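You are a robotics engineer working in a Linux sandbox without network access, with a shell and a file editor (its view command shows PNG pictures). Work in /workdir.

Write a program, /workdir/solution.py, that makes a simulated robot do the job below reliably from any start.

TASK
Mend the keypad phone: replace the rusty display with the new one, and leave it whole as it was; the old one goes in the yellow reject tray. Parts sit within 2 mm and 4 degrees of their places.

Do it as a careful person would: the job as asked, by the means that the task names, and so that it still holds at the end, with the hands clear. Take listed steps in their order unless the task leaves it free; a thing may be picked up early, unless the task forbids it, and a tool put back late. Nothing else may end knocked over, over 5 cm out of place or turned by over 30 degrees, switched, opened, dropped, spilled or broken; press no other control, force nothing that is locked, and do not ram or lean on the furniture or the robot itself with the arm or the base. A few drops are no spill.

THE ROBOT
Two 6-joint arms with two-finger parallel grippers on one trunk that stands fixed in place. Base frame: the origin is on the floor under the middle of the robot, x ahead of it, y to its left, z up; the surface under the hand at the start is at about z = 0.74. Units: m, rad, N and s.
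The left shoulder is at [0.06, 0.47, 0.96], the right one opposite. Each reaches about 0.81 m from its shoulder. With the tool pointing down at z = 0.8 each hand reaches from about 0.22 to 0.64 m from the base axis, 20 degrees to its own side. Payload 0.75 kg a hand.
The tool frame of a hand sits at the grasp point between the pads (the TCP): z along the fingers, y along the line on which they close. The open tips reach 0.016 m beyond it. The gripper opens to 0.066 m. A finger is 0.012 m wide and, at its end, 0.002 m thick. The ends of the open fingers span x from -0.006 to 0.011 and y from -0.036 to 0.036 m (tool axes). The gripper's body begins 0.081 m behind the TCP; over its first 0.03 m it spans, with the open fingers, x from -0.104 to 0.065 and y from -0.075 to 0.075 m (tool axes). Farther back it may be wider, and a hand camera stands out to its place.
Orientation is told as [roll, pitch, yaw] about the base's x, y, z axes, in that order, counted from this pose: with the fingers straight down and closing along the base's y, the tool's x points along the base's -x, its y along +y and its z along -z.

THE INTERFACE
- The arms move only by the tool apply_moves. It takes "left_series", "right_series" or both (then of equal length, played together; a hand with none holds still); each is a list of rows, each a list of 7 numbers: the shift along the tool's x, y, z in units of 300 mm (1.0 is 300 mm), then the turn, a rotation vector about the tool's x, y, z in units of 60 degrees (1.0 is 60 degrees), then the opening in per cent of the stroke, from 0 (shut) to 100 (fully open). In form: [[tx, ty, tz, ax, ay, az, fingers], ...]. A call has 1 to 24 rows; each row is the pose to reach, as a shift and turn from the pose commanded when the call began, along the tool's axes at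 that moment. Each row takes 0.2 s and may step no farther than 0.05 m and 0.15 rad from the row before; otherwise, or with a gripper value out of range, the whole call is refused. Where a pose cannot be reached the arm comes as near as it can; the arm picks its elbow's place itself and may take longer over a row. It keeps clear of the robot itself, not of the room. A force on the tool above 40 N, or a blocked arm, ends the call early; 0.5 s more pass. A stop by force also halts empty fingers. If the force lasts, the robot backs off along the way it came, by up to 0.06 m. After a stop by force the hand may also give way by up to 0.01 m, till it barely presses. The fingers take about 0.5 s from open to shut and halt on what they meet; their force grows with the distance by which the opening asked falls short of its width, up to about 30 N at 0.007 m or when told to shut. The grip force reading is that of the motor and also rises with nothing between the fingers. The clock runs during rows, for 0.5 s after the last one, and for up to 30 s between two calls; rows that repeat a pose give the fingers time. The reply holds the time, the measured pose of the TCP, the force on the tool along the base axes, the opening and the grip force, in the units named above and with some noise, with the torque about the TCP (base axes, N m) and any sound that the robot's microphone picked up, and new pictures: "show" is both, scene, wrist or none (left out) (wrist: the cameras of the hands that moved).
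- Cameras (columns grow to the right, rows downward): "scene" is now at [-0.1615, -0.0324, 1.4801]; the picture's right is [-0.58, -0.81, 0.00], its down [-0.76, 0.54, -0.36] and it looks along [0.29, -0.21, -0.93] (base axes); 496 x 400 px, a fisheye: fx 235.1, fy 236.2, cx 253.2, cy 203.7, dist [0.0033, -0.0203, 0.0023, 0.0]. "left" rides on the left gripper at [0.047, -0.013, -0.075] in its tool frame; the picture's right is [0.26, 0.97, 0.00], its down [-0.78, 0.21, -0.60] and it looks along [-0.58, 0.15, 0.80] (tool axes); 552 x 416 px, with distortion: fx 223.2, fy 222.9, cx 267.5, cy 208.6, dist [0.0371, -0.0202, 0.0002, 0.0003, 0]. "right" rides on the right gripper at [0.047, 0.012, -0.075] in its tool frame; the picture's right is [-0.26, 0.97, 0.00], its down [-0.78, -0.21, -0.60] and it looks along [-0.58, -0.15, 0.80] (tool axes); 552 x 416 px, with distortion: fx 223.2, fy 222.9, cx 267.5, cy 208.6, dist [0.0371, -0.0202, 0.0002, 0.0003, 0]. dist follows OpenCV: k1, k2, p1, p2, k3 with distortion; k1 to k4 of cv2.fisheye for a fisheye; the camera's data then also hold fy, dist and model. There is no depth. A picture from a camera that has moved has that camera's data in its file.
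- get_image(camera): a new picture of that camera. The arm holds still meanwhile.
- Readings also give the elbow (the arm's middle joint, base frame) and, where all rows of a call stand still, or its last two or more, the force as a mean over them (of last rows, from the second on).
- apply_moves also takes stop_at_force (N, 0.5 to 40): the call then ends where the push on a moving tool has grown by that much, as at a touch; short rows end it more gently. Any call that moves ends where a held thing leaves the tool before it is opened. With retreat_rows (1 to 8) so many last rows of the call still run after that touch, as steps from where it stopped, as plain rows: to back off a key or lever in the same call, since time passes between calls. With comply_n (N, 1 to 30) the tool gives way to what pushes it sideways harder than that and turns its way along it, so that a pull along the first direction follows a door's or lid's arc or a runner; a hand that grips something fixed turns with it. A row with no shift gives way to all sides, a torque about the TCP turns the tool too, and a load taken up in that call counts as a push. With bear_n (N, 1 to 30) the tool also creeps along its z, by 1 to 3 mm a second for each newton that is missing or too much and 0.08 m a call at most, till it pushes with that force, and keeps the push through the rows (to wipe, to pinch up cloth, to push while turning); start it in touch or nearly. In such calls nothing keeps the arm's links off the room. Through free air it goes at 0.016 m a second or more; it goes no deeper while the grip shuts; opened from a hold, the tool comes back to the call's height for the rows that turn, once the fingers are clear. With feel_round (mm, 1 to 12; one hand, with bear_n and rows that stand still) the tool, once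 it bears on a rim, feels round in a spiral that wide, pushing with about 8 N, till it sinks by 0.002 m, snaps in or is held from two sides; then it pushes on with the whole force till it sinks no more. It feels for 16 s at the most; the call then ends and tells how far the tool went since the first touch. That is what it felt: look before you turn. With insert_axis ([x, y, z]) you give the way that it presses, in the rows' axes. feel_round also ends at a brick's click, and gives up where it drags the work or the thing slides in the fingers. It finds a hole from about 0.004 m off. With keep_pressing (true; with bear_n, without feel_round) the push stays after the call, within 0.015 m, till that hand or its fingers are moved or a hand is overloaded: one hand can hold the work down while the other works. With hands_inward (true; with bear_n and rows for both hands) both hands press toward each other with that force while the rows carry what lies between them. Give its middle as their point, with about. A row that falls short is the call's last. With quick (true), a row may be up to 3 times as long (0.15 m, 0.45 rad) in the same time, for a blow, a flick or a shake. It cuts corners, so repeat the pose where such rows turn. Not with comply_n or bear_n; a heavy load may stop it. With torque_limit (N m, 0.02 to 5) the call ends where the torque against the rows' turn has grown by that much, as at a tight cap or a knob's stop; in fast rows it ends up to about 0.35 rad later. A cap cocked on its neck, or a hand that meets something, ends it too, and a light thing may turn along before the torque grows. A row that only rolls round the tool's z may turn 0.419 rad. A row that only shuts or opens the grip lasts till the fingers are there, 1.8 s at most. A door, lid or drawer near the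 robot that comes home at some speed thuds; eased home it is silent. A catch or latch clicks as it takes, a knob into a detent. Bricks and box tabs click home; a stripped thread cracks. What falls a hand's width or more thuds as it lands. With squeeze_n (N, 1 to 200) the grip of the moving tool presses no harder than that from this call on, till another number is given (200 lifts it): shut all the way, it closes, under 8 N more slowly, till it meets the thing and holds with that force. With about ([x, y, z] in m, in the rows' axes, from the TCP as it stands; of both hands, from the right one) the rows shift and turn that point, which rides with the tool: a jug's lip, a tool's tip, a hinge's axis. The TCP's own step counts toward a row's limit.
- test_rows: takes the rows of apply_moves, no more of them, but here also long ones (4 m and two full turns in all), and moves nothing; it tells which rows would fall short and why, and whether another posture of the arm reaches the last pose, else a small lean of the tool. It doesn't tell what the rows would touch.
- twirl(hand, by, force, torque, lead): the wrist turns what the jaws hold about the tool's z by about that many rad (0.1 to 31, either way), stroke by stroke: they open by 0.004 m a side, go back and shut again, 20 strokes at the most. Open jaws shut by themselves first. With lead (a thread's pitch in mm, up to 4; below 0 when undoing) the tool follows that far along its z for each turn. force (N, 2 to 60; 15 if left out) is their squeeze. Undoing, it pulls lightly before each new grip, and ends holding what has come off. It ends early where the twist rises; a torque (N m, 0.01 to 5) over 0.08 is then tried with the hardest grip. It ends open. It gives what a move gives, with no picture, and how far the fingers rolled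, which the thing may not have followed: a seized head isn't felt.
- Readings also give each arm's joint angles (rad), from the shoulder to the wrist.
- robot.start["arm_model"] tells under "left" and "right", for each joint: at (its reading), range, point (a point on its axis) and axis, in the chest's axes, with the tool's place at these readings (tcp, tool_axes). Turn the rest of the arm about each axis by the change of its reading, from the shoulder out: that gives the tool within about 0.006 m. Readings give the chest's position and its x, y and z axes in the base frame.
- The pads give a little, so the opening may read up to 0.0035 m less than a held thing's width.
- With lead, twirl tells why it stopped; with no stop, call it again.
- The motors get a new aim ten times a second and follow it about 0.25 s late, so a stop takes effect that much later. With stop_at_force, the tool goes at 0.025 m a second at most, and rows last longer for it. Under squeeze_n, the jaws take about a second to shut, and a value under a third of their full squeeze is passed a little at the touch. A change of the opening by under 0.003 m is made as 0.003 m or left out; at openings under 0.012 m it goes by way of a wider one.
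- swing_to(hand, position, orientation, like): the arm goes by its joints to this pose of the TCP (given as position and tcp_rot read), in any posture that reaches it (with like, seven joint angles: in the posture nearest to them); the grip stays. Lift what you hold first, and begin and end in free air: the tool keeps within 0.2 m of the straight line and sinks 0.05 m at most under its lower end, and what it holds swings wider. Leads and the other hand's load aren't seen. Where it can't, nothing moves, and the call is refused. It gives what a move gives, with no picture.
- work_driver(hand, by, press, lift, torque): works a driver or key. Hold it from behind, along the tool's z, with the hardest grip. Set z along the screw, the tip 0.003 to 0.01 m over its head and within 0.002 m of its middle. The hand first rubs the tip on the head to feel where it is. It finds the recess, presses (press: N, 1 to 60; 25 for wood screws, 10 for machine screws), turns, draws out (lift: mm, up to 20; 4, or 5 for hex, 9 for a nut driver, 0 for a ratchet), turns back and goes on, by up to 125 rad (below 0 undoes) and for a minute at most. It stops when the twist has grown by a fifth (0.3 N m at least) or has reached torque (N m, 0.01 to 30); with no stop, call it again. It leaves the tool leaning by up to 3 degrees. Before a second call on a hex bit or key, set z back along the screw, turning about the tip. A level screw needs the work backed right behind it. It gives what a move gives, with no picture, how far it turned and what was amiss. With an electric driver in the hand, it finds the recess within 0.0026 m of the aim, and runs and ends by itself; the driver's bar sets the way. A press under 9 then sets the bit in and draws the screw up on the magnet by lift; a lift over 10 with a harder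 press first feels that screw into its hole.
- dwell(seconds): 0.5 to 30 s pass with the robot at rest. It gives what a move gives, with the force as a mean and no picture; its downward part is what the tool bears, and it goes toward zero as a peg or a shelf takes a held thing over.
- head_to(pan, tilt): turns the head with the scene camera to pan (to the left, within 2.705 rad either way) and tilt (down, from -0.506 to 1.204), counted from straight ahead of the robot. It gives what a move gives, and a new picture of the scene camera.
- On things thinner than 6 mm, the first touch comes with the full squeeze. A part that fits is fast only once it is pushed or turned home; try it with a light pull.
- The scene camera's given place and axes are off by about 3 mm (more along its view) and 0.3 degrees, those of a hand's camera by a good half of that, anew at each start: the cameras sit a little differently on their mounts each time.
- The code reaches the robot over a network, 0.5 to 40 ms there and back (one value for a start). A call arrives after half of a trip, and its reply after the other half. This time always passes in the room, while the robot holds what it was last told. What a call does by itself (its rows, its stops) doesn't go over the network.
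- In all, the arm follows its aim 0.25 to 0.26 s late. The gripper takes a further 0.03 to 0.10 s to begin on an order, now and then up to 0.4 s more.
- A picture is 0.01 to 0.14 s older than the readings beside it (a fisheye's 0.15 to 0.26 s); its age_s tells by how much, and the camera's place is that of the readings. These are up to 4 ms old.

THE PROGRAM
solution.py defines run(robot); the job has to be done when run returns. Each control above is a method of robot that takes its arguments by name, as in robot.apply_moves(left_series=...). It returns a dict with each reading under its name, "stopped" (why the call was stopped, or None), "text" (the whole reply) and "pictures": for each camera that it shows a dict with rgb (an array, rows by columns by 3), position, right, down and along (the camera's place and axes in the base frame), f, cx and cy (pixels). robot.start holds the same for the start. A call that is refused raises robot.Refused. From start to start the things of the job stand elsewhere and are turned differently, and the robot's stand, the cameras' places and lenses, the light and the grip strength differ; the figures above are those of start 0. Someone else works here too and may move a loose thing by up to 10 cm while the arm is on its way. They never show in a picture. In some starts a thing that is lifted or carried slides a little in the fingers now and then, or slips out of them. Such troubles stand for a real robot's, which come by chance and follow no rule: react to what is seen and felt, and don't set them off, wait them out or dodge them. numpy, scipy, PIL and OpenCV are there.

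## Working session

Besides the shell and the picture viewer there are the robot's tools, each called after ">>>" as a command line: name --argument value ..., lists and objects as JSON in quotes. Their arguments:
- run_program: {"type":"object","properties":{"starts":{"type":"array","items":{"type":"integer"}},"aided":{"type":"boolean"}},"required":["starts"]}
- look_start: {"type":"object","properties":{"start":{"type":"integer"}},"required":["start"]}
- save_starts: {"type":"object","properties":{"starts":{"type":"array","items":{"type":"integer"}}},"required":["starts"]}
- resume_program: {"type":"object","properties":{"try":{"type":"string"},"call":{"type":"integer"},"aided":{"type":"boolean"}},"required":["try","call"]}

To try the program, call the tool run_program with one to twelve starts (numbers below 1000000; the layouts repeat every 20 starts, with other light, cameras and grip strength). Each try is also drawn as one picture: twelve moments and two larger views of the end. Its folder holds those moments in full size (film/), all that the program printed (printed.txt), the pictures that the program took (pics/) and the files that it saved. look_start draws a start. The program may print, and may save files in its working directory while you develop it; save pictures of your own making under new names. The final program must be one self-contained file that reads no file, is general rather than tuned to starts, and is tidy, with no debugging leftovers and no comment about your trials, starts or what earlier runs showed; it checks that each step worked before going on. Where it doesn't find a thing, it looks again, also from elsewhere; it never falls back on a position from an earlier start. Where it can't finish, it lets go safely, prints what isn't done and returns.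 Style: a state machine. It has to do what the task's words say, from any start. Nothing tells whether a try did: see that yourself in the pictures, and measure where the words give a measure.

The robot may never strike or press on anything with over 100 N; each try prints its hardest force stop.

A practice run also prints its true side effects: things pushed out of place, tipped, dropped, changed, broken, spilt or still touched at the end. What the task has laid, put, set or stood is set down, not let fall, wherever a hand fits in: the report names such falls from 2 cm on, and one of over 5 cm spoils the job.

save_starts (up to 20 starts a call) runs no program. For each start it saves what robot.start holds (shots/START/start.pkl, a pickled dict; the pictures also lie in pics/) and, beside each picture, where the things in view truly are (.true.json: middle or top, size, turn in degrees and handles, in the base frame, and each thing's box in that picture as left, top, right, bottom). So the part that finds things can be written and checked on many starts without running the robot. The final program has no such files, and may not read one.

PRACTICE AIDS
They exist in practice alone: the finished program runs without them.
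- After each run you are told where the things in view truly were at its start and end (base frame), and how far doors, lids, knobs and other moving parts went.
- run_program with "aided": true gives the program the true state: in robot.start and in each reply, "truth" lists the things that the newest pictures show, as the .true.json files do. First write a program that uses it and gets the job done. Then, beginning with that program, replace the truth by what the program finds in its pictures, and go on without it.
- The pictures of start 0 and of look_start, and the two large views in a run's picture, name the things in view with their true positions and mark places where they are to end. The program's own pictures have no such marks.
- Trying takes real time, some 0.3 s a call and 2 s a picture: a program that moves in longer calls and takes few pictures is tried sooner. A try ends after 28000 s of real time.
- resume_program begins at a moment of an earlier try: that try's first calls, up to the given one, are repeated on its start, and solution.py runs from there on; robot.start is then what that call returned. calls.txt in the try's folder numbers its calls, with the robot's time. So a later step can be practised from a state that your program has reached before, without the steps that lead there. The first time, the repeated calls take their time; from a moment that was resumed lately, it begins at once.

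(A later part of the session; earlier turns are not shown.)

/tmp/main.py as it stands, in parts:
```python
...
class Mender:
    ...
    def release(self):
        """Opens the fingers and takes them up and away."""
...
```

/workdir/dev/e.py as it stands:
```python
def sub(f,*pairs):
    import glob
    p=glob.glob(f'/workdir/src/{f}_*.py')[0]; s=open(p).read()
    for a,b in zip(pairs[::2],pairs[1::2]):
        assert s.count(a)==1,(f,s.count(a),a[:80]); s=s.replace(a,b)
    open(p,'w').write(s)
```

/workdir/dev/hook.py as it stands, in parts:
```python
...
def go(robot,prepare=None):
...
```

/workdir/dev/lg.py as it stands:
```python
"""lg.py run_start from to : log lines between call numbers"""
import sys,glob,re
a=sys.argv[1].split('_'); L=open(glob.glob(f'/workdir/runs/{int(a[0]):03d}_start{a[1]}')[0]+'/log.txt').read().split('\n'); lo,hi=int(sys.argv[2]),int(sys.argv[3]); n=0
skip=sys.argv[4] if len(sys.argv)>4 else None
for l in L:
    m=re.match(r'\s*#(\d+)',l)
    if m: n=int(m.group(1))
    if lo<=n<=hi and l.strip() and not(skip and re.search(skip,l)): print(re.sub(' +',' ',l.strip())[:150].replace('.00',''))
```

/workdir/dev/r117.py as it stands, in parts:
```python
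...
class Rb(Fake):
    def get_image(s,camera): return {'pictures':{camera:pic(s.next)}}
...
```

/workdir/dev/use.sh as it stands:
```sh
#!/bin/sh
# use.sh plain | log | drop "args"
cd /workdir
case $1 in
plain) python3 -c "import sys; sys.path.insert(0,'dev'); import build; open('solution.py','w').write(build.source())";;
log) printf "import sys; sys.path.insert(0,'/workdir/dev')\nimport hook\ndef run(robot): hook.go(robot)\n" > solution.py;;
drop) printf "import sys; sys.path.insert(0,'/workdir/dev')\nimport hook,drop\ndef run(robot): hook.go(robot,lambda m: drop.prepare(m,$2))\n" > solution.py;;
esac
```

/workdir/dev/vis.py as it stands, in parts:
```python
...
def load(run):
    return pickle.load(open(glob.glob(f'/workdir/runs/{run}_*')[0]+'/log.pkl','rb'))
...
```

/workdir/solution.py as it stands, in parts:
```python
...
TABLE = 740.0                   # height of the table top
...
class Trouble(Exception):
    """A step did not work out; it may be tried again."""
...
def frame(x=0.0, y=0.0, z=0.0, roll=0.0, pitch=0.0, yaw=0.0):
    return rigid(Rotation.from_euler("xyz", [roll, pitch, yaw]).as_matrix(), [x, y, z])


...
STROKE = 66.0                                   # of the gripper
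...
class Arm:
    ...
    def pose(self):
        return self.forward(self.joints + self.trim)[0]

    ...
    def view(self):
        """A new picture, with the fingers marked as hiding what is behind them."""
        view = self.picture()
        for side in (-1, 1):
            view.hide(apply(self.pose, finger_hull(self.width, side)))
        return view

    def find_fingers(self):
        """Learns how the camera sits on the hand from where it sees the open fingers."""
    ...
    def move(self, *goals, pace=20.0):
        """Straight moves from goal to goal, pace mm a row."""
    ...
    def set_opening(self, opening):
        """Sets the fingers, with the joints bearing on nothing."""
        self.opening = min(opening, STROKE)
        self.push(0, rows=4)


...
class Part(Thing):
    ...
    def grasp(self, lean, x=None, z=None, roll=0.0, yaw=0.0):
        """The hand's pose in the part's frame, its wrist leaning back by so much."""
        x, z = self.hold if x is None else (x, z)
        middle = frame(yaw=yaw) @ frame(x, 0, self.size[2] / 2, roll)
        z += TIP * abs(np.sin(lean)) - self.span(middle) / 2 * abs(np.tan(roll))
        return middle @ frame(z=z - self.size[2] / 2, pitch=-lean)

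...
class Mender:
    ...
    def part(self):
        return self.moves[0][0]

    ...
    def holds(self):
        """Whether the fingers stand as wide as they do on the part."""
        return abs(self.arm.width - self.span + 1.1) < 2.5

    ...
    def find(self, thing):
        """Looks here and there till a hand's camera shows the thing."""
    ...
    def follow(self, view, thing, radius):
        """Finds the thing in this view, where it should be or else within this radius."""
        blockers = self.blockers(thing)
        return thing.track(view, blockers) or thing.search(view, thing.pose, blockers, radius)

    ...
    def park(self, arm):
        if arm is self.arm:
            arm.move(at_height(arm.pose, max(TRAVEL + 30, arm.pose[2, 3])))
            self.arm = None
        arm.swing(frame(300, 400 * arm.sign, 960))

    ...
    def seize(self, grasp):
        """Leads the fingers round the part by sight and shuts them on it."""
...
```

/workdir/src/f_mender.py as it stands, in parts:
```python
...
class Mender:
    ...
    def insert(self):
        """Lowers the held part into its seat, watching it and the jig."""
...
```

```bash
cd /workdir/dev; cp -r ../src /tmp/src_064; python3 - <<'E'
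from e import sub
sub('f','''        arm.set_opening(0)
        if not self.holds():
''','''        arm.set_opening(0)
        if part in self.inside and abs(arm.width - part.size[2] + PAD) < 1.2:
            self.span, self.grip = part.size[2], frame(z=-part.size[1] / 2)
            self.inside.discard(part)
            raise Trouble("it has tipped on edge between the fingers")
        if not self.holds():
''','abs(self.arm.width - self.span + 1.1) < 2.5','abs(self.arm.width - self.span + PAD) < 2.5',
'''TRIES = 20 ''','''PAD = 1.1                       # the opening reads so much less than a held part's width
TRIES = 20 ''',
'''        away = frame(*self.jig.pose[:3, 1] * np.sign(y) * (12 if abs(y) < 70 and z < 22 else 0))
''','''        beneath = 17 < abs(y) < 70 and z < 22
        away = frame(*self.jig.pose[:3, 1] * np.sign(y) * 12 * beneath)
''')
E
cat > edge.py <<'E'
"""practice only: goes on from a moment at which the rusty display stands in the shell's window"""
from hook import *
def prepare(m):
    def survey():
        a=m.arms[0]; a.set_opening(STROKE); a.move(frame(z=60)@a.pose)
        for arm in m.arms:
            arm.find_fingers(); m.park(arm)
        m.jig.pose=frame(435,-211,TABLE); m.find(m.jig)
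        m.rails.pose=frame(404,-412,TABLE); m.find(m.rails)
        for p in m.stack:
            p.pose=m.rails.pose@p.slot; p.handled=True; m.inside.discard(p); m.find(p)
        m.moves=m.moves[4:]
        m.find(m.tray); m.find(m.jig)
        old=m.part; old.pose=m.jig.pose@old.seat; old.score=1; old.cov=m.jig.cov; old.sighting=m.jig.sighting@old.seat; m.origin=old.pose
        def watch(t):
            m.follow(m.arm.view(),m.jig,30); old.pose=m.jig.pose@old.seat
        m.watch=watch
        try: m.seize(old.grasp(0))
        finally: del m.watch
    m.survey=survey
E
cd ..; printf "import sys; sys.path.insert(0,'/workdir/dev')\nimport hook,edge\ndef run(robot): hook.go(robot,edge.prepare)\n" > solution.py; python3 -c "import solution"
```

```text
(no output)
```

>>> resume_program --try "064_start269" --call 164 --aided true

```text
start 269: the program ran to its end; ended at 178 s after 0 calls; force stops 0; side effects: none; picture: runs/065_start269/film.png
truly, at the start (base frame, m): new display middle [0.493, 0.017, 0.757], turned -75.0 degrees; front shell middle [0.435, -0.21, 0.771], turned -90.0 degrees; battery cover middle [0.435, -0.21, 0.778], turned -90.0 degrees; rejects top [0.355, -0.02, 0.744], turned -87.0 degrees; yellow reject tray middle [0.355, -0.02, 0.751], turned -87.0 degrees; parts board middle [0.405, -0.41, 0.747], turned -90.0 degrees; parts board middle [0.493, 0.017, 0.747], turned -74.0 degrees; leaflet middle [0.673, -0.198, 0.873], turned -91.0 degrees; yellow lead middle [0.339, 0.275, 0.742]; orange keypad phone middle [0.596, 0.228, 0.772], turned -90.0 degrees; yellow wide plug middle [0.481, 0.296, 0.744], turned -90.0 degrees
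truly, at the end (base frame, m): new display middle [0.493, 0.017, 0.757], turned -75.0 degrees; phone board middle [0.405, -0.315, 0.757], turned -90.0 degrees; blue battery middle [0.405, -0.431, 0.758], turned -90.0 degrees; front shell middle [0.435, -0.21, 0.771], turned -90.0 degrees; inner chassis middle [0.405, -0.375, 0.76], turned -90.0 degrees; battery cover middle [0.405, -0.492, 0.763], turned -90.0 degrees; rusty display middle [0.455, -0.212, 0.788], turned -88.0 degrees; rejects top [0.355, -0.02, 0.744], turned -87.0 degrees; leaflet middle [0.673, -0.198, 0.873], turned -91.0 degrees; parts board middle [0.405, -0.41, 0.747], turned -90.0 degrees; yellow reject tray middle [0.355, -0.02, 0.751], turned -87.0 degrees; parts board middle [0.493, 0.017, 0.747], turned -74.0 degrees; yellow lead middle [0.339, 0.275, 0.742]; brown pin plug middle [0.485, 0.372, 0.744], turned -90.0 degrees; yellow wide plug middle [0.481, 0.296, 0.744], turned -90.0 degrees; green phone middle [0.614, 0.404, 0.772], turned -90.0 degrees
Traceback (most recent call last):
  File "/workdir/dev/hook.py", line 63, in go
    S['m']=m=Mender(r)
             ~~~~~~^^^
  File "/tmp/main.py", line 944, in __init__
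    self.arms = [Arm(robot, side, self.sounds) for side in ("right", "left")]
                 ~~~^^^^^^^^^^^^^^^^^^^^^^^^^^
  File "/tmp/main.py", line 475, in __init__
    self.told_mount = inv(self.pose) @ camera_pose(start["pictures"][side])
                                                   ~~~~~~~~~~~~~~~~~^^^^^^
KeyError: 'right'
```

```bash
cd /workdir/dev; cp /tmp/src_064/f_mender.py ../src/; python3 - <<'E'
from e import sub
sub('f','''        arm.set_opening(0)
        if not self.holds():
''','''        arm.set_opening(0)
        if part in self.inside and abs(arm.width - part.size[2] + PAD) < 1.2:
            self.span, self.grip = part.size[2], inv(reached)
            self.inside.discard(part)
            raise Trouble("it has tipped on edge between the fingers")
        if not self.holds():
''','abs(self.arm.width - self.span + 1.1) < 2.5','abs(self.arm.width - self.span + PAD) < 2.5',
'''TRIES = 20 ''','''PAD = 1.1                       # the opening reads so much less than a held part's width
TRIES = 20 ''')
E
cd ..; cat > solution.py <<'E'
import sys; sys.path.insert(0,'/workdir/dev')
import hook,edge
def run(robot):
    st=dict(robot.start); pics={}
    for c in ('left','right','scene'):
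        r=robot.get_image(camera=c); pics.update(r['pictures'])
    import pickle
    s0=pickle.load(open('/workdir/shots/9/start.pkl','rb'))
    for k,v in s0.items(): st.setdefault(k,v)
    st['pictures']=pics
    class R:
        start=st; Refused=robot.Refused
        def __getattr__(s,k): return getattr(robot,k)
    print(sorted(robot.start))
    hook.go(R(),edge.prepare)
E
python3 -c "import solution"; ls shots | tr '\n' ' '
```

```text
0 1 10 11 12 13 14 15 16 17 18 19 2 3 4 5 6 7 8 9 
```

>>> resume_program --try "064_start269" --call 164 --aided true

```text
start 269: the program ran to its end; ended at 237 s after 56 calls; force stops 0; side effects: none; picture: runs/066_start269/film.png
truly, at the start (base frame, m): new display middle [0.493, 0.017, 0.757], turned -75.0 degrees; front shell middle [0.435, -0.21, 0.771], turned -90.0 degrees; battery cover middle [0.435, -0.21, 0.778], turned -90.0 degrees; rejects top [0.355, -0.02, 0.744], turned -87.0 degrees; yellow reject tray middle [0.355, -0.02, 0.751], turned -87.0 degrees; parts board middle [0.405, -0.41, 0.747], turned -90.0 degrees; parts board middle [0.493, 0.017, 0.747], turned -74.0 degrees; leaflet middle [0.673, -0.198, 0.873], turned -91.0 degrees; yellow lead middle [0.339, 0.275, 0.742]; orange keypad phone middle [0.596, 0.228, 0.772], turned -90.0 degrees; yellow wide plug middle [0.481, 0.296, 0.744], turned -90.0 degrees
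truly, at the end (base frame, m): new display middle [0.493, 0.017, 0.757], turned -75.0 degrees; phone board middle [0.405, -0.315, 0.757], turned -90.0 degrees; blue battery middle [0.405, -0.431, 0.758], turned -90.0 degrees; front shell middle [0.435, -0.21, 0.771], turned -90.0 degrees; inner chassis middle [0.405, -0.375, 0.76], turned -90.0 degrees; battery cover middle [0.405, -0.492, 0.763], turned -90.0 degrees; rusty display middle [0.455, -0.212, 0.788], turned -88.0 degrees; rejects top [0.355, -0.02, 0.744], turned -87.0 degrees; leaflet middle [0.673, -0.198, 0.873], turned -91.0 degrees; parts board middle [0.405, -0.41, 0.747], turned -90.0 degrees; yellow reject tray middle [0.355, -0.02, 0.751], turned -87.0 degrees; parts board middle [0.493, 0.017, 0.747], turned -74.0 degrees; yellow lead middle [0.339, 0.275, 0.742]; brown pin plug middle [0.485, 0.372, 0.744], turned -90.0 degrees; yellow wide plug middle [0.481, 0.296, 0.744], turned -90.0 degrees; green phone middle [0.614, 0.404, 0.772], turned -90.0 degrees
['arm_model', 'chest axes', 'chest position', 'clock', 'head pan, tilt', 'left_elbow', 'left_finger_force', 'left_force', 'left_joint angles', 'left_position', 'left_tcp_rot', 'left_width', 'left_wrist_torque', 'pictures', 'right_elbow', 'right_finger_force', 'right_force', 'right_joint angles', 'right_position', 'right_tcp_rot', 'right_width', 'right_wrist_torque', 'stopped', 'text', 'truth']
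Traceback (most recent call last):
  File "/workdir/dev/hook.py", line 66, in go
    m.run()
    ~~~~~^^
  File "/tmp/main.py", line 985, in run
    state = state()
  File "/workdir/dev/edge.py", line 18, in survey
    try: m.seize(old.grasp(0))
         ~~~~~~~^^^^^^^^^^^^^^
  File "/tmp/main.py", line 1603, in seize
    arm.set_opening(0)
    ~~~~~~~~~~~~~~~^^^
  File "/workdir/dev/hook.py", line 26, in g
    r=f(self,*a,**k)
  File "/workdir/dev/hook.py", line 25, in g
    if before: before(self,*a,**k)
               ~~~~~~^^^^^^^^^^^^^
  File "/workdir/dev/hook.py", line 47, in seen
    if o==0 and S['state']=='pick' and m.part in m.inside:
                ~^^^^^^^^^
KeyError: 'state'
```

```bash
cd /workdir; sed -i "s/    def survey():/    def survey():\n        S['state']='survey'/" dev/edge.py; sed -i '/print(sorted/d' solution.py; python3 -c "import solution"
```

```text
(no output)
```

>>> resume_program --try "064_start269" --call 164 --aided true

```text
start 269: the program ran to its end; ended at 892 s after 499 calls; force stops 0; side effects: none; picture: runs/067_start269/film.png
truly, at the start (base frame, m): new display middle [0.493, 0.017, 0.757], turned -75.0 degrees; front shell middle [0.435, -0.21, 0.771], turned -90.0 degrees; battery cover middle [0.435, -0.21, 0.778], turned -90.0 degrees; rejects top [0.355, -0.02, 0.744], turned -87.0 degrees; yellow reject tray middle [0.355, -0.02, 0.751], turned -87.0 degrees; parts board middle [0.405, -0.41, 0.747], turned -90.0 degrees; parts board middle [0.493, 0.017, 0.747], turned -74.0 degrees; leaflet middle [0.673, -0.198, 0.873], turned -91.0 degrees; yellow lead middle [0.339, 0.275, 0.742]; orange keypad phone middle [0.596, 0.228, 0.772], turned -90.0 degrees; yellow wide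 plug middle [0.481, 0.296, 0.744], turned -90.0 degrees
truly, at the end (base frame, m): new display middle [0.456, -0.21, 0.771], turned -90.0 degrees; front shell middle [0.435, -0.21, 0.771], turned -90.0 degrees; battery cover middle [0.435, -0.21, 0.778], turned -90.0 degrees; rusty display middle [0.357, -0.04, 0.746], turned -87.0 degrees; rejects top [0.355, -0.02, 0.744], turned -87.0 degrees; parts board middle [0.405, -0.41, 0.747], turned -90.0 degrees; yellow lead middle [0.339, 0.275, 0.742]; yellow small plug middle [0.481, 0.254, 0.744], turned -90.0 degrees; green phone middle [0.614, 0.404, 0.772], turned -90.0 degrees; purple phone middle [0.617, 0.316, 0.772], turned -90.0 degrees; orange keypad phone middle [0.596, 0.228, 0.772], turned -90.0 degrees; leaflet middle [0.673, -0.198, 0.873], turned -91.0 degrees; yellow reject tray middle [0.355, -0.02, 0.751], turned -87.0 degrees
```

```bash
cd /workdir; python3 dev/sm.py 67; python3 dev/lg.py 67_269 50 130 '^\s*(move|steer|seen|level|square)' | cut -c1-170 | head -70
```

```text
067_269 <it has tipped on edge between fing> rus:L<cannot find rusty display>#152N new:Ig boa:Ig cha:IgP bat:Ig cov:IgP END#493 
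#50 rusty display NO 0.23/48/0.0 n3 [360.33 -26.53 787.51 | 1 -1 38] T[354 -19] z786 y103 t90
#50 reject tray ok 0.97/90/0.8 n1 [354.15 -20.74 740.91 | -13 41 58] T[355 -20] z740 y3 t0
-- touch_down
-- release
open 11 -> 10.8 [355 -20.20 747.16 | -9 -1 58] f [0.7 2.1 0. ]
#59 == look rusty display > reject tray
open 66.0 -> 65.9 [339.97 -20.96 793.83 | -5 3 60] f [ 0.6 2.2 -0.2]
#62 rusty display NO 0/0 n0 T[356 -19] z744 y3 t90
#62 rusty display ok 0.78/68/0.6 n1 [356.06 -15.13 763.51 | 1137 1186 -1170] T[356 -19] z744 y3 t90
#66 rusty display NO 0/0 n0 T[356 -19] z744 y3 t90
#66 rusty display NO 0/0 n0 T[356 -19] z744 y3 t90
#72 rusty display NO 0/0 n0 T[356 -19] z744 y3 t90
#72 rusty display NO 0.73/49/0.6 n1 [356.23 -24.93 765.44 | -1222 1154 1270] T[356 -19] z744 y3 t90
#74 rusty display^ NO 0.82/76/0.6 n2 [497.20 23.51 759.97 | 2 12 -2865] T[356 -19] z744 y3 t90
#74 rusty display^ NO 0.82/76/0.6 n2 [497.20 23.51 759.97 | 2 12 -2865] T[356 -19] z744 y3 t90
#76 rusty display NO 0/0 n0 T[356 -19] z744 y3 t90
#76 rusty display NO 0/0 n0 T[356 -19] z744 y3 t90
#80 rusty display^ NO 0.70/57/0.5 n1 [329.50 -56.19 766.78 | -36 -213 -1546] T[356 -19] z744 y3 t90
#80 rusty display^ NO 0.70/57/0.5 n1 [329.50 -56.19 766.78 | -36 -213 -1546] T[356 -19] z744 y3 t90
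#82 rusty display NO 0/0 n0 T[356 -19] z744 y3 t90
#82 rusty display NO 0.71/55/0.6 n1 [370.97 -15.30 765.39 | 1176 -1114 1299] T[356 -19] z744 y3 t90
#88 rusty display NO 0/0 n0 T[356 -19] z744 y3 t90
#88 rusty display NO 0/0 n0 T[356 -19] z744 y3 t90
#92 rusty display NO 1/187/0.9 n4 [493.31 18.78 757.57 | 6 -2 268] T[356 -19] z744 y3 t90
#92 rusty display NO 1/187/0.9 n6 [493.31 18.78 757.57 | 6 -2 268] T[356 -19] z744 y3 t90
#97 rusty display NO 1/187/0.9 n6 [494.01 16.09 754.63 | 16 -20 285]
#97 rusty display NO 1/187/0.9 n9 [494.01 16.09 754.63 | 16 -20 285]
#101 rusty display NO 0/0 n0 T[356 -19] z744 y3 t90
#101 rusty display NO 0/0 n0 T[356 -19] z744 y3 t90
#103 rusty display NO 0/0 n0 T[356 -19] z744 y3 t90
#103 rusty display NO 0/0 n0 T[356 -19] z744 y3 t90
#105 rusty display NO 0/0 n0
#105 rusty display NO 0/0 n0
#109 rusty display NO 0.99/118/0.9 n9 [508.54 19.99 741.10 | -5 -94 287] T[356 -19] z744 y3 t90
#109 rusty display NO 0.99/118/0.9 n10 [508.54 19.99 741.10 | -5 -94 287] T[356 -19] z744 y3 t90
#113 rusty display NO 0/0 n0 T[356 -19] z744 y3 t90
#113 rusty display NO 0/0 n0 T[356 -19] z744 y3 t90
#115 rusty display NO 0/0 n0 T[356 -19] z744 y3 t90
#115 rusty display NO 0/0 n0 T[356 -19] z744 y3 t90
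#117 rusty display NO 0/0 n0 T[356 -19] z744 y3 t90
#117 rusty display^ ok 0.74/76/0.6 n2 [364.65 -16.50 762.12 | 1660 40 33] T[356 -19] z744 y3 t90
#120 rusty display NO 0/0 n0 T[356 -19] z744 y3 t90
#120 rusty display NO 0/0 n0 T[356 -19] z744 y3 t90
#126 rusty display NO 0/0 n0 T[356 -19] z744 y3 t90
#126 rusty display NO 0/0 n0 T[356 -19] z744 y3 t90
#130 rusty display NO 0/0 n0 T[356 -19] z744 y3 t90
#130 rusty display NO 0/0 n0 T[356 -19] z744 y3 t90
```

```bash
cd /workdir/dev; python3 - <<'E'
from e import sub
sub('f','''        self.release()
        return self.refasten if self.sprung else self.look
''','''        self.release()
        if self.span == self.part.size[2]:      # it stands on edge, and is pushed over
            self.arm.move(self.arm.pose @ frame(y=35), pace=6)
        return self.refasten if self.sprung else self.look
''')
E
cd ..; python3 -c "import solution"
```

```text
(no output)
```

>>> resume_program --try "064_start269" --call 164 --aided true

```text
start 269: the program ran to its end; ended at 531 s after 385 calls; force stops 0; side effects: none; picture: runs/068_start269/film.png
truly, at the start (base frame, m): new display middle [0.493, 0.017, 0.757], turned -75.0 degrees; front shell middle [0.435, -0.21, 0.771], turned -90.0 degrees; battery cover middle [0.435, -0.21, 0.778], turned -90.0 degrees; rejects top [0.355, -0.02, 0.744], turned -87.0 degrees; yellow reject tray middle [0.355, -0.02, 0.751], turned -87.0 degrees; parts board middle [0.405, -0.41, 0.747], turned -90.0 degrees; parts board middle [0.493, 0.017, 0.747], turned -74.0 degrees; leaflet middle [0.673, -0.198, 0.873], turned -91.0 degrees; yellow lead middle [0.339, 0.275, 0.742]; orange keypad phone middle [0.596, 0.228, 0.772], turned -90.0 degrees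; yellow wide plug middle [0.481, 0.296, 0.744], turned -90.0 degrees
truly, at the end (base frame, m): front shell middle [0.435, -0.21, 0.771], turned -90.0 degrees; battery cover middle [0.435, -0.21, 0.778], turned -90.0 degrees; rusty display middle [0.354, -0.002, 0.746], turned 94.0 degrees; rejects top [0.355, -0.02, 0.744], turned -87.0 degrees; parts board middle [0.405, -0.41, 0.747], turned -90.0 degrees; yellow lead middle [0.339, 0.275, 0.742]; brown pin plug middle [0.485, 0.372, 0.744], turned -90.0 degrees; yellow wide plug middle [0.481, 0.296, 0.744], turned -90.0 degrees; green phone middle [0.614, 0.404, 0.772], turned -90.0 degrees; purple phone middle [0.617, 0.316, 0.772], turned -90.0 degrees; orange keypad phone middle [0.596, 0.228, 0.772], turned -90.0 degrees; leaflet middle [0.673, -0.198, 0.873], turned -91.0 degrees; yellow reject tray middle [0.355, -0.02, 0.751], turned -87.0 degrees
```

```bash
cd /workdir; python3 dev/sm.py 68; python3 dev/lg.py 68_269 44 80 '^\s*(move|steer|seen|level|square)' | cut -c1-170 | head -30
```

```text
068_269 <it has tipped on edge between fing> rus:L new:Ig boa:Ig cha:IgP bat:Ig cov:IgP END#379 
#47 jig ok 0.98/229/0.9 n1 [434.79 -210.99 740.13 | 0 -1 1] T[ 435 -210] z766 y0 t0
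#49 jig ok 0.93/214/0.8 n1 [434.61 -210.88 740.23 | -0 -3 2] T[ 435 -210] z766 y0 t0
#51 jig ok 0.96/201/0.9 n1 [434.50 -210.84 740.27 | -0 -3 2] T[ 435 -210] z766 y0 t0
#53 jig ok 0.95/199/0.8 n1 [434.56 -210.81 740.50 | 0 -3 2] T[ 435 -210] z766 y0 t0
open 0 -> 2.9 [454.99 -211.46 771.11 | 0 -2 2] f [-1.3 0. -0.1]
PRINT rusty display to reject tray: it has tipped on edge between the fingers
#54 == recover rusty display > reject tray
-- lift
#57 == put_aside rusty display > reject tray
aside reject tray [355.13 -21.14 744 | 0 0 39]
#57 == lay rusty display > reject tray
#60 rusty display NO 0.29/45/0.1 n3 [359.80 -28.09 788.66 | 3 6 40] T[352 -20] z786 y96 t90
#60 reject tray ok 0.94/87/0.8 n1 [354.30 -20.69 741.10 | -12 52 52] T[355 -20] z740 y3 t0
-- touch_down
-- release
open 11 -> 10.8 [353.75 -20.08 747.92 | 2 -1 53] f [-1.6 -1.5 -0.7]
#69 == look rusty display > reject tray
open 66.0 -> 65.9 [340.62 -21.33 793.62 | -3 0 52] f [-0.3 -0.8 -0.4]
#74 rusty display^ ok 0.88/76/0.6 n8 [354.51 -2.56 745.17 | 9 -12 62] T[354 -2] z744 y184 t180
#74 rusty display^ ok 0.89/76/0.7 n16 [354.73 -2.59 745.78 | 7 47 63] T[354 -2] z744 y184 t180
#75 reject tray ok 0.98/121/0.8 n1 [355.63 -20.96 741.93 | 4 30 51] T[355 -20] z740 y3 t0
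#75 == look new display > jig
#80 new display NO 0/0 n0 T[493 17] z755 y15 t0
```

```bash
cd /workdir; dev/use.sh plain; python3 -c "import solution; print('ok')"; wc -l solution.py; awk 'length>100' solution.py | wc -l; grep -nE "open\(|import |truth|/workdir|pickle" solution.py; python3 -m pyflakes solution.py 2>&1 | head; cp solution.py /tmp/solution_069.py; cp -r src /tmp/src_069
```

```text
ok
1713 solution.py
0
11:import re
12:from collections import namedtuple
13:from itertools import chain, permutations, product
15:import cv2
16:import numpy as np
17:from numpy.linalg import inv, norm, solve
18:from scipy.ndimage import gaussian_filter1d
19:from scipy.spatial.transform import Rotation
python3.13: No module named pyflakes
```

>>> run_program --starts '[120,121,122,123,124,125,126,127,128,129]'

```text
start 120: the program ran to its end; ended at 551 s after 574 calls; force stops 0; side effects: none; picture: runs/069_start120/film.png
truly, at the start (base frame, m): new display middle [0.464, 0.107, 0.757], turned -99.0 degrees; front shell middle [0.385, -0.11, 0.771], turned -90.0 degrees; battery cover middle [0.385, -0.11, 0.778], turned -90.0 degrees; rejects top [0.305, 0.08, 0.744], turned -87.0 degrees; parts board middle [0.464, 0.107, 0.747], turned -98.0 degrees; yellow reject tray middle [0.305, 0.08, 0.751], turned -87.0 degrees; parts board middle [0.355, -0.31, 0.747], turned -90.0 degrees; yellow small plug middle [0.431, 0.354, 0.744], turned -90.0 degrees; orange keypad phone middle [0.546, 0.328, 0.772], turned -90.0 degrees; yellow wide plug middle [0.431, 0.396, 0.744], turned -90.0 degrees; yellow lead middle [0.289, 0.375, 0.742]; leaflet middle [0.686, -0.011, 0.873], turned -98.0 degrees; purple phone middle [0.567, 0.416, 0.772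], turned -90.0 degrees; brown pin plug middle [0.435, 0.472, 0.744], turned -90.0 degrees; green phone middle [0.564, 0.504, 0.772], turned -90.0 degrees
truly, at the end (base frame, m): new display middle [0.406, -0.11, 0.771], turned -90.0 degrees; front shell middle [0.385, -0.11, 0.771], turned -90.0 degrees; battery cover middle [0.385, -0.11, 0.778], turned -90.0 degrees; rusty display middle [0.306, 0.082, 0.746], turned -42.0 degrees; rejects top [0.305, 0.08, 0.744], turned -87.0 degrees; yellow lead middle [0.289, 0.375, 0.742]; parts board middle [0.355, -0.31, 0.747], turned -90.0 degrees; yellow wide plug middle [0.431, 0.396, 0.744], turned -90.0 degrees; orange keypad phone middle [0.546, 0.328, 0.772], turned -90.0 degrees; purple phone middle [0.567, 0.416, 0.772], turned -90.0 degrees; green phone middle [0.564, 0.504, 0.772], turned -90.0 degrees; yellow reject tray middle [0.305, 0.08, 0.751], turned -87.0 degrees; parts board middle [0.464, 0.107, 0.747], turned -98.0 degrees

start 121: the program ran to its end; ended at 626 s after 696 calls; force stops 0; side effects: none; picture: runs/069_start121/film.png
truly, at the start (base frame, m): new display middle [0.517, 0.182, 0.757], turned -116.0 degrees; front shell middle [0.485, -0.06, 0.771], turned -90.0 degrees; battery cover middle [0.485, -0.06, 0.778], turned -90.0 degrees; rejects top [0.419, 0.047, 0.744], turned -173.0 degrees; parts board middle [0.455, -0.26, 0.747], turned -90.0 degrees; yellow reject tray middle [0.419, 0.047, 0.751], turned -173.0 degrees; parts board middle [0.517, 0.182, 0.747], turned -115.0 degrees; yellow lead middle [0.389, 0.425, 0.742]; leaflet middle [0.728, -0.161, 0.873], turned -87.0 degrees
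truly, at the end (base frame, m): new display middle [0.506, -0.06, 0.771], turned -90.0 degrees; phone board middle [0.485, -0.06, 0.775], turned -90.0 degrees; front shell middle [0.485, -0.06, 0.771], turned -90.0 degrees; battery cover middle [0.485, -0.06, 0.778], turned -90.0 degrees; rusty display middle [0.42, 0.047, 0.746], turned -173.0 degrees; rejects top [0.419, 0.047, 0.744], turned -173.0 degrees; yellow lead middle [0.389, 0.425, 0.742]; parts board middle [0.455, -0.26, 0.747], turned -90.0 degrees; brown pin plug middle [0.535, 0.522, 0.744], turned -90.0 degrees; parts board middle [0.517, 0.182, 0.747], turned -115.0 degrees; orange keypad phone middle [0.646, 0.378, 0.772], turned -90.0 degrees; purple phone middle [0.667, 0.466, 0.772], turned -90.0 degrees; yellow reject tray middle [0.419, 0.047, 0.751], turned -173.0 degrees; green phone middle [0.664, 0.554, 0.772], turned -90.0 degrees

start 122: the program ran to its end; ended at 564 s after 571 calls; force stops 0; side effects: none; picture: runs/069_start122/film.png
truly, at the start (base frame, m): new display middle [0.479, 0.135, 0.757], turned -94.0 degrees; front shell middle [0.385, -0.06, 0.771], turned -90.0 degrees; battery cover middle [0.385, -0.06, 0.778], turned -90.0 degrees; rejects top [0.305, 0.13, 0.744], turned -87.0 degrees; parts board middle [0.355, -0.26, 0.747], turned -90.0 degrees; yellow reject tray middle [0.305, 0.13, 0.751], turned -87.0 degrees; parts board middle [0.479, 0.135, 0.747], turned -93.0 degrees; leaflet middle [0.672, 0.061, 0.873], turned -91.0 degrees; yellow lead middle [0.289, 0.425, 0.742]; yellow small plug middle [0.431, 0.404, 0.744], turned -90.0 degrees; orange keypad phone middle [0.546, 0.378, 0.772], turned -90.0 degrees
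truly, at the end (base frame, m): new display middle [0.406, -0.06, 0.771], turned -90.0 degrees; front shell middle [0.385, -0.06, 0.771], turned -90.0 degrees; battery cover middle [0.385, -0.06, 0.778], turned -91.0 degrees; rusty display middle [0.306, 0.13, 0.746], turned -87.0 degrees; rejects top [0.305, 0.13, 0.744], turned -87.0 degrees; yellow lead middle [0.289, 0.425, 0.742]; parts board middle [0.355, -0.26, 0.747], turned -90.0 degrees; orange keypad phone middle [0.546, 0.378, 0.772], turned -90.0 degrees; purple phone middle [0.567, 0.466, 0.772], turned -90.0 degrees; yellow reject tray middle [0.305, 0.13, 0.751], turned -87.0 degrees; green phone middle [0.564, 0.554, 0.772], turned -90.0 degrees; parts board middle [0.479, 0.135, 0.747], turned -93.0 degrees

start 123: the program ran to its end; ended at 512 s after 544 calls; force stops 0; side effects: none; picture: runs/069_start123/film.png
truly, at the start (base frame, m): new display middle [0.445, 0.033, 0.757], turned -121.0 degrees; front shell middle [0.385, -0.16, 0.771], turned -90.0 degrees; battery cover middle [0.385, -0.16, 0.778], turned -90.0 degrees; rejects top [0.305, 0.03, 0.744], turned -87.0 degrees; yellow reject tray middle [0.305, 0.03, 0.751], turned -87.0 degrees; parts board middle [0.445, 0.033, 0.747], turned -120.0 degrees; parts board middle [0.355, -0.36, 0.747], turned -90.0 degrees; leaflet middle [0.66, -0.118, 0.873], turned -83.0 degrees; yellow small plug middle [0.431, 0.304, 0.744], turned -90.0 degrees; orange keypad phone middle [0.546, 0.278, 0.772], turned -90.0 degrees; yellow lead middle [0.289, 0.325, 0.742]; yellow wide plug middle [0.43, 0.346, 0.744], turned -90.0 degrees
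truly, at the end (base frame, m): new display middle [0.406, -0.16, 0.771], turned -90.0 degrees; phone board middle [0.385, -0.16, 0.775], turned -90.0 degrees; front shell middle [0.385, -0.16, 0.771], turned -90.0 degrees; battery cover middle [0.385, -0.16, 0.778], turned -90.0 degrees; rusty display middle [0.304, 0.031, 0.746], turned -87.0 degrees; rejects top [0.305, 0.03, 0.744], turned -87.0 degrees; parts board middle [0.355, -0.36, 0.747], turned -90.0 degrees; yellow lead middle [0.289, 0.325, 0.742]; purple phone middle [0.567, 0.366, 0.772], turned -90.0 degrees; green phone middle [0.564, 0.454, 0.772], turned -90.0 degrees; orange keypad phone middle [0.546, 0.278, 0.772], turned -90.0 degrees; yellow reject tray middle [0.305, 0.03, 0.751], turned -87.0 degrees

start 124: the program ran to its end; ended at 506 s after 535 calls; force stops 0; side effects: none; picture: runs/069_start124/film.png
truly, at the start (base frame, m): new display middle [0.455, 0.105, 0.757], turned -66.0 degrees; front shell middle [0.385, -0.11, 0.771], turned -90.0 degrees; battery cover middle [0.385, -0.11, 0.778], turned -90.0 degrees; rejects top [0.305, 0.08, 0.744], turned -87.0 degrees; parts board middle [0.355, -0.31, 0.747], turned -90.0 degrees; yellow reject tray middle [0.305, 0.08, 0.751], turned -87.0 degrees; parts board middle [0.455, 0.105, 0.747], turned -65.0 degrees; leaflet middle [0.676, -0.044, 0.873], turned -78.0 degrees; yellow lead middle [0.289, 0.375, 0.742]
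truly, at the end (base frame, m): new display middle [0.406, -0.11, 0.771], turned -90.0 degrees; front shell middle [0.385, -0.11, 0.771], turned -90.0 degrees; battery cover middle [0.385, -0.11, 0.778], turned -90.0 degrees; rusty display middle [0.306, 0.082, 0.746], turned -179.0 degrees; rejects top [0.305, 0.08, 0.744], turned -87.0 degrees; yellow lead middle [0.289, 0.375, 0.742]; parts board middle [0.355, -0.31, 0.747], turned -90.0 degrees; yellow wide plug middle [0.431, 0.396, 0.744], turned -90.0 degrees; orange keypad phone middle [0.546, 0.328, 0.772], turned -90.0 degrees; purple phone middle [0.567, 0.416, 0.772], turned -90.0 degrees; green phone middle [0.564, 0.504, 0.772], turned -90.0 degrees; yellow reject tray middle [0.305, 0.08, 0.751], turned -87.0 degrees; parts board middle [0.455, 0.105, 0.747], turned -65.0 degrees

start 125: the program ran to its end; ended at 544 s after 569 calls; force stops 0; side effects: none; picture: runs/069_start125/film.png
truly, at the start (base frame, m): new display middle [0.432, 0.109, 0.757], turned -75.0 degrees; front shell middle [0.385, -0.11, 0.771], turned -90.0 degrees; battery cover middle [0.385, -0.11, 0.778], turned -90.0 degrees; rejects top [0.305, 0.08, 0.744], turned -87.0 degrees; parts board middle [0.355, -0.31, 0.747], turned -90.0 degrees; yellow reject tray middle [0.305, 0.08, 0.751], turned -87.0 degrees; parts board middle [0.432, 0.109, 0.747], turned -74.0 degrees; leaflet middle [0.681, -0.075, 0.873], turned -100.0 degrees; yellow lead middle [0.289, 0.375, 0.742]
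truly, at the end (base frame, m): new display middle [0.406, -0.11, 0.771], turned -90.0 degrees; front shell middle [0.385, -0.11, 0.771], turned -90.0 degrees; battery cover middle [0.385, -0.11, 0.778], turned -90.0 degrees; rusty display middle [0.307, 0.08, 0.746], turned -64.0 degrees; rejects top [0.305, 0.08, 0.744], turned -87.0 degrees; yellow lead middle [0.289, 0.375, 0.742]; parts board middle [0.355, -0.31, 0.747], turned -90.0 degrees; orange keypad phone middle [0.546, 0.328, 0.772], turned -90.0 degrees; purple phone middle [0.567, 0.416, 0.772], turned -90.0 degrees; green phone middle [0.564, 0.504, 0.772], turned -90.0 degrees; parts board middle [0.432, 0.109, 0.747], turned -74.0 degrees; yellow reject tray middle [0.305, 0.08, 0.751], turned -87.0 degrees
rusty display to reject tray: the right arm stopped: stopped in row 6 (right hand): the held thing left the tool; the commanded pose is now the measured one

start 126: the program ran to its end; ended at 495 s after 536 calls; force stops 0; side effects: none; picture: runs/069_start126/film.png
truly, at the start (base frame, m): new display middle [0.429, 0.104, 0.757], turned -92.0 degrees; front shell middle [0.385, -0.11, 0.771], turned -90.0 degrees; battery cover middle [0.385, -0.11, 0.778], turned -90.0 degrees; rejects top [0.305, 0.08, 0.744], turned -87.0 degrees; yellow reject tray middle [0.305, 0.08, 0.751], turned -87.0 degrees; parts board middle [0.429, 0.104, 0.747], turned -91.0 degrees; parts board middle [0.355, -0.31, 0.747], turned -90.0 degrees; leaflet middle [0.612, -0.177, 0.873], turned -89.0 degrees; yellow small plug middle [0.431, 0.354, 0.744], turned -90.0 degrees; orange keypad phone middle [0.546, 0.328, 0.772], turned -90.0 degrees; yellow lead middle [0.289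, 0.375, 0.742]; yellow wide plug middle [0.43, 0.396, 0.744], turned -90.0 degrees
truly, at the end (base frame, m): new display middle [0.406, -0.11, 0.771], turned -90.0 degrees; front shell middle [0.385, -0.11, 0.771], turned -90.0 degrees; battery cover middle [0.385, -0.11, 0.778], turned -90.0 degrees; rusty display middle [0.305, 0.081, 0.746], turned -41.0 degrees; rejects top [0.305, 0.08, 0.744], turned -87.0 degrees; yellow lead middle [0.289, 0.375, 0.742]; parts board middle [0.355, -0.31, 0.747], turned -90.0 degrees; orange keypad phone middle [0.546, 0.328, 0.772], turned -90.0 degrees; purple phone middle [0.567, 0.416, 0.772], turned -90.0 degrees; green phone middle [0.564, 0.504, 0.772], turned -90.0 degrees; yellow reject tray middle [0.305, 0.08, 0.751], turned -87.0 degrees; parts board middle [0.429, 0.104, 0.747], turned -91.0 degrees; leaflet middle [0.612, -0.177, 0.873], turned -89.0 degrees
board to jig: the right arm stopped: stopped in row 5 (right hand): the held thing left the tool; the commanded pose is now the measured one

start 127: the program ran to its end; ended at 541 s after 587 calls; force stops 0; side effects: none; picture: runs/069_start127/film.png
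truly, at the start (base frame, m): new display middle [0.426, 0.137, 0.757], turned -100.0 degrees; front shell middle [0.435, -0.11, 0.771], turned -90.0 degrees; battery cover middle [0.435, -0.11, 0.778], turned -90.0 degrees; rejects top [0.374, 0.009, 0.744], turned -84.0 degrees; parts board middle [0.426, 0.137, 0.747], turned -99.0 degrees; yellow reject tray middle [0.374, 0.009, 0.751], turned -84.0 degrees; parts board middle [0.405, -0.31, 0.747], turned -90.0 degrees; yellow small plug middle [0.481, 0.354, 0.744], turned -90.0 degrees; yellow lead middle [0.339, 0.375, 0.742]; leaflet middle [0.661, -0.188, 0.873], turned -89.0 degrees; orange keypad phone middle [0.596, 0.328, 0.772], turned -90.0 degrees; yellow wide plug middle [0.481, 0.396, 0.744], turned -90.0 degrees; purple phone middle [0.617, 0.416, 0.772], turned -90.0 degrees; brown pin plug middle [0.485, 0.472, 0.744], turned -90.0 degrees
truly, at the end (base frame, m): new display middle [0.456, -0.11, 0.771], turned -90.0 degrees; front shell middle [0.435, -0.11, 0.771], turned -90.0 degrees; battery cover middle [0.435, -0.11, 0.778], turned -90.0 degrees; rusty display middle [0.376, 0.012, 0.746], turned -84.0 degrees; rejects top [0.374, 0.009, 0.744], turned -84.0 degrees; yellow lead middle [0.339, 0.375, 0.742]; parts board middle [0.405, -0.31, 0.747], turned -90.0 degrees; yellow wide plug middle [0.481, 0.396, 0.744], turned -90.0 degrees; orange keypad phone middle [0.596, 0.328, 0.772], turned -90.0 degrees; parts board middle [0.426, 0.137, 0.747], turned -99.0 degrees; purple phone middle [0.617, 0.416, 0.772], turned -90.0 degrees; green phone middle [0.614, 0.504, 0.772], turned -90.0 degrees; leaflet middle [0.661, -0.188, 0.873], turned -89.0 degrees

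start 128: the program ran to its end; ended at 627 s after 656 calls; force stops 0; side effects: none; picture: runs/069_start128/film.png
truly, at the start (base frame, m): new display middle [0.524, 0.049, 0.757], turned -76.0 degrees; front shell middle [0.435, -0.06, 0.771], turned -90.0 degrees; battery cover middle [0.435, -0.06, 0.778], turned -90.0 degrees; rejects top [0.355, 0.13, 0.744], turned -87.0 degrees; yellow reject tray middle [0.355, 0.13, 0.751], turned -87.0 degrees; parts board middle [0.405, -0.26, 0.747], turned -90.0 degrees; parts board middle [0.524, 0.049, 0.747], turned -75.0 degrees; yellow lead middle [0.339, 0.425, 0.742]
truly, at the end (base frame, m): new display middle [0.456, -0.06, 0.771], turned -90.0 degrees; front shell middle [0.435, -0.06, 0.771], turned -90.0 degrees; battery cover middle [0.435, -0.06, 0.778], turned -89.0 degrees; rusty display middle [0.354, 0.135, 0.746], turned -87.0 degrees; rejects top [0.355, 0.13, 0.744], turned -87.0 degrees; yellow lead middle [0.339, 0.425, 0.742]; parts board middle [0.405, -0.26, 0.747], turned -90.0 degrees; orange keypad phone middle [0.596, 0.378, 0.772], turned -90.0 degrees; yellow reject tray middle [0.355, 0.13, 0.751], turned -87.0 degrees; purple phone middle [0.617, 0.466, 0.772], turned -90.0 degrees; green phone middle [0.614, 0.554, 0.772], turned -90.0 degrees
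board to jig: the right arm stopped: stopped in row 4 (right hand): the held thing left the tool; the commanded pose is now the measured one

start 129: the program ran to its end; ended at 518 s after 546 calls; force stops 0; side effects: none; picture: runs/069_start129/film.png
truly, at the start (base frame, m): new display middle [0.493, 0.017, 0.757], turned -75.0 degrees; front shell middle [0.435, -0.21, 0.771], turned -90.0 degrees; battery cover middle [0.435, -0.21, 0.778], turned -90.0 degrees; rejects top [0.355, -0.02, 0.744], turned -87.0 degrees; yellow reject tray middle [0.355, -0.02, 0.751], turned -87.0 degrees; parts board middle [0.493, 0.017, 0.747], turned -74.0 degrees; parts board middle [0.405, -0.41, 0.747], turned -90.0 degrees; yellow lead middle [0.339, 0.275, 0.742]; leaflet middle [0.673, -0.197, 0.873], turned -91.0 degrees; yellow wide plug middle [0.48, 0.296, 0.744], turned -90.0 degrees; orange keypad phone middle [0.596, 0.228, 0.772], turned -90.0 degrees; brown pin plug middle [0.485, 0.372, 0.744], turned -90.0 degrees; purple phone middle [0.617, 0.316, 0.772], turned -90.0 degrees
truly, at the end (base frame, m): new display middle [0.456, -0.21, 0.771], turned -90.0 degrees; front shell middle [0.435, -0.21, 0.771], turned -90.0 degrees; battery cover middle [0.435, -0.21, 0.778], turned -90.0 degrees; rusty display middle [0.356, -0.02, 0.746], turned -87.0 degrees; rejects top [0.355, -0.02, 0.744], turned -87.0 degrees; parts board middle [0.405, -0.41, 0.747], turned -90.0 degrees; yellow lead middle [0.339, 0.275, 0.742]; brown pin plug middle [0.485, 0.372, 0.744], turned -90.0 degrees; yellow wide plug middle [0.48, 0.296, 0.744], turned -90.0 degrees; yellow small plug middle [0.481, 0.254, 0.744], turned -90.0 degrees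; green phone middle [0.614, 0.404, 0.772], turned -90.0 degrees; purple phone middle [0.617, 0.316, 0.772], turned -90.0 degrees; orange keypad phone middle [0.596, 0.228, 0.772], turned -90.0 degrees; leaflet middle [0.673, -0.197, 0.873], turned -91.0 degrees; yellow reject tray middle [0.355, -0.02, 0.751], turned -87.0 degrees
new display to jig: the right arm stopped: stopped in row 5 (right hand): the held thing left the tool; the commanded pose is now the measured one
```

```bash
cd /workdir; for s in 120 121 122 123 124 125 126 127 128 129; do echo $s: $(cut -c1-90 runs/069_start$s/printed.txt | tr '\n' ';'); done; ls runs/069_start126/film; python3 - <<'E'
import glob,cv2,numpy as np,re
T=[]
for s in range(120,130):
    fs=sorted(glob.glob(f'/workdir/runs/069_start{s}/pics/*_right.png')+glob.glob(f'/workdir/runs/069_start{s}/pics/*_left.png'),key=lambda f:int(f.split('/')[-1].split('_')[0]))
    im=cv2.imread(fs[-1]); im=cv2.resize(im,(414,312)); cv2.putText(im,str(s),(5,20),0,.7,(0,255,255),2); T.append(im)
T+=[T[0]*0]*2
cv2.imwrite('/workdir/pics/ends.png',np.vstack([np.hstack(T[i:i+4]) for i in (0,4,8)]))
E
```

```text
120:
121:
122:
123:
124:
125: rusty display to reject tray: the right arm stopped: stopped in row 6 (right hand): the he;
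126: board to jig: the right arm stopped: stopped in row 5 (right hand): the held thing left th;
127:
128: board to jig: the right arm stopped: stopped in row 4 (right hand): the held thing left th;
129: new display to jig: the right arm stopped: stopped in row 5 (right hand): the held thing l;
00_0s.png
01_20s.png
02_58s.png
03_80s.png
04_105s.png
05_132s.png
06_178s.png
07_211s.png
08_260s.png
09_322s.png
10_445s.png
11_495s.png
```

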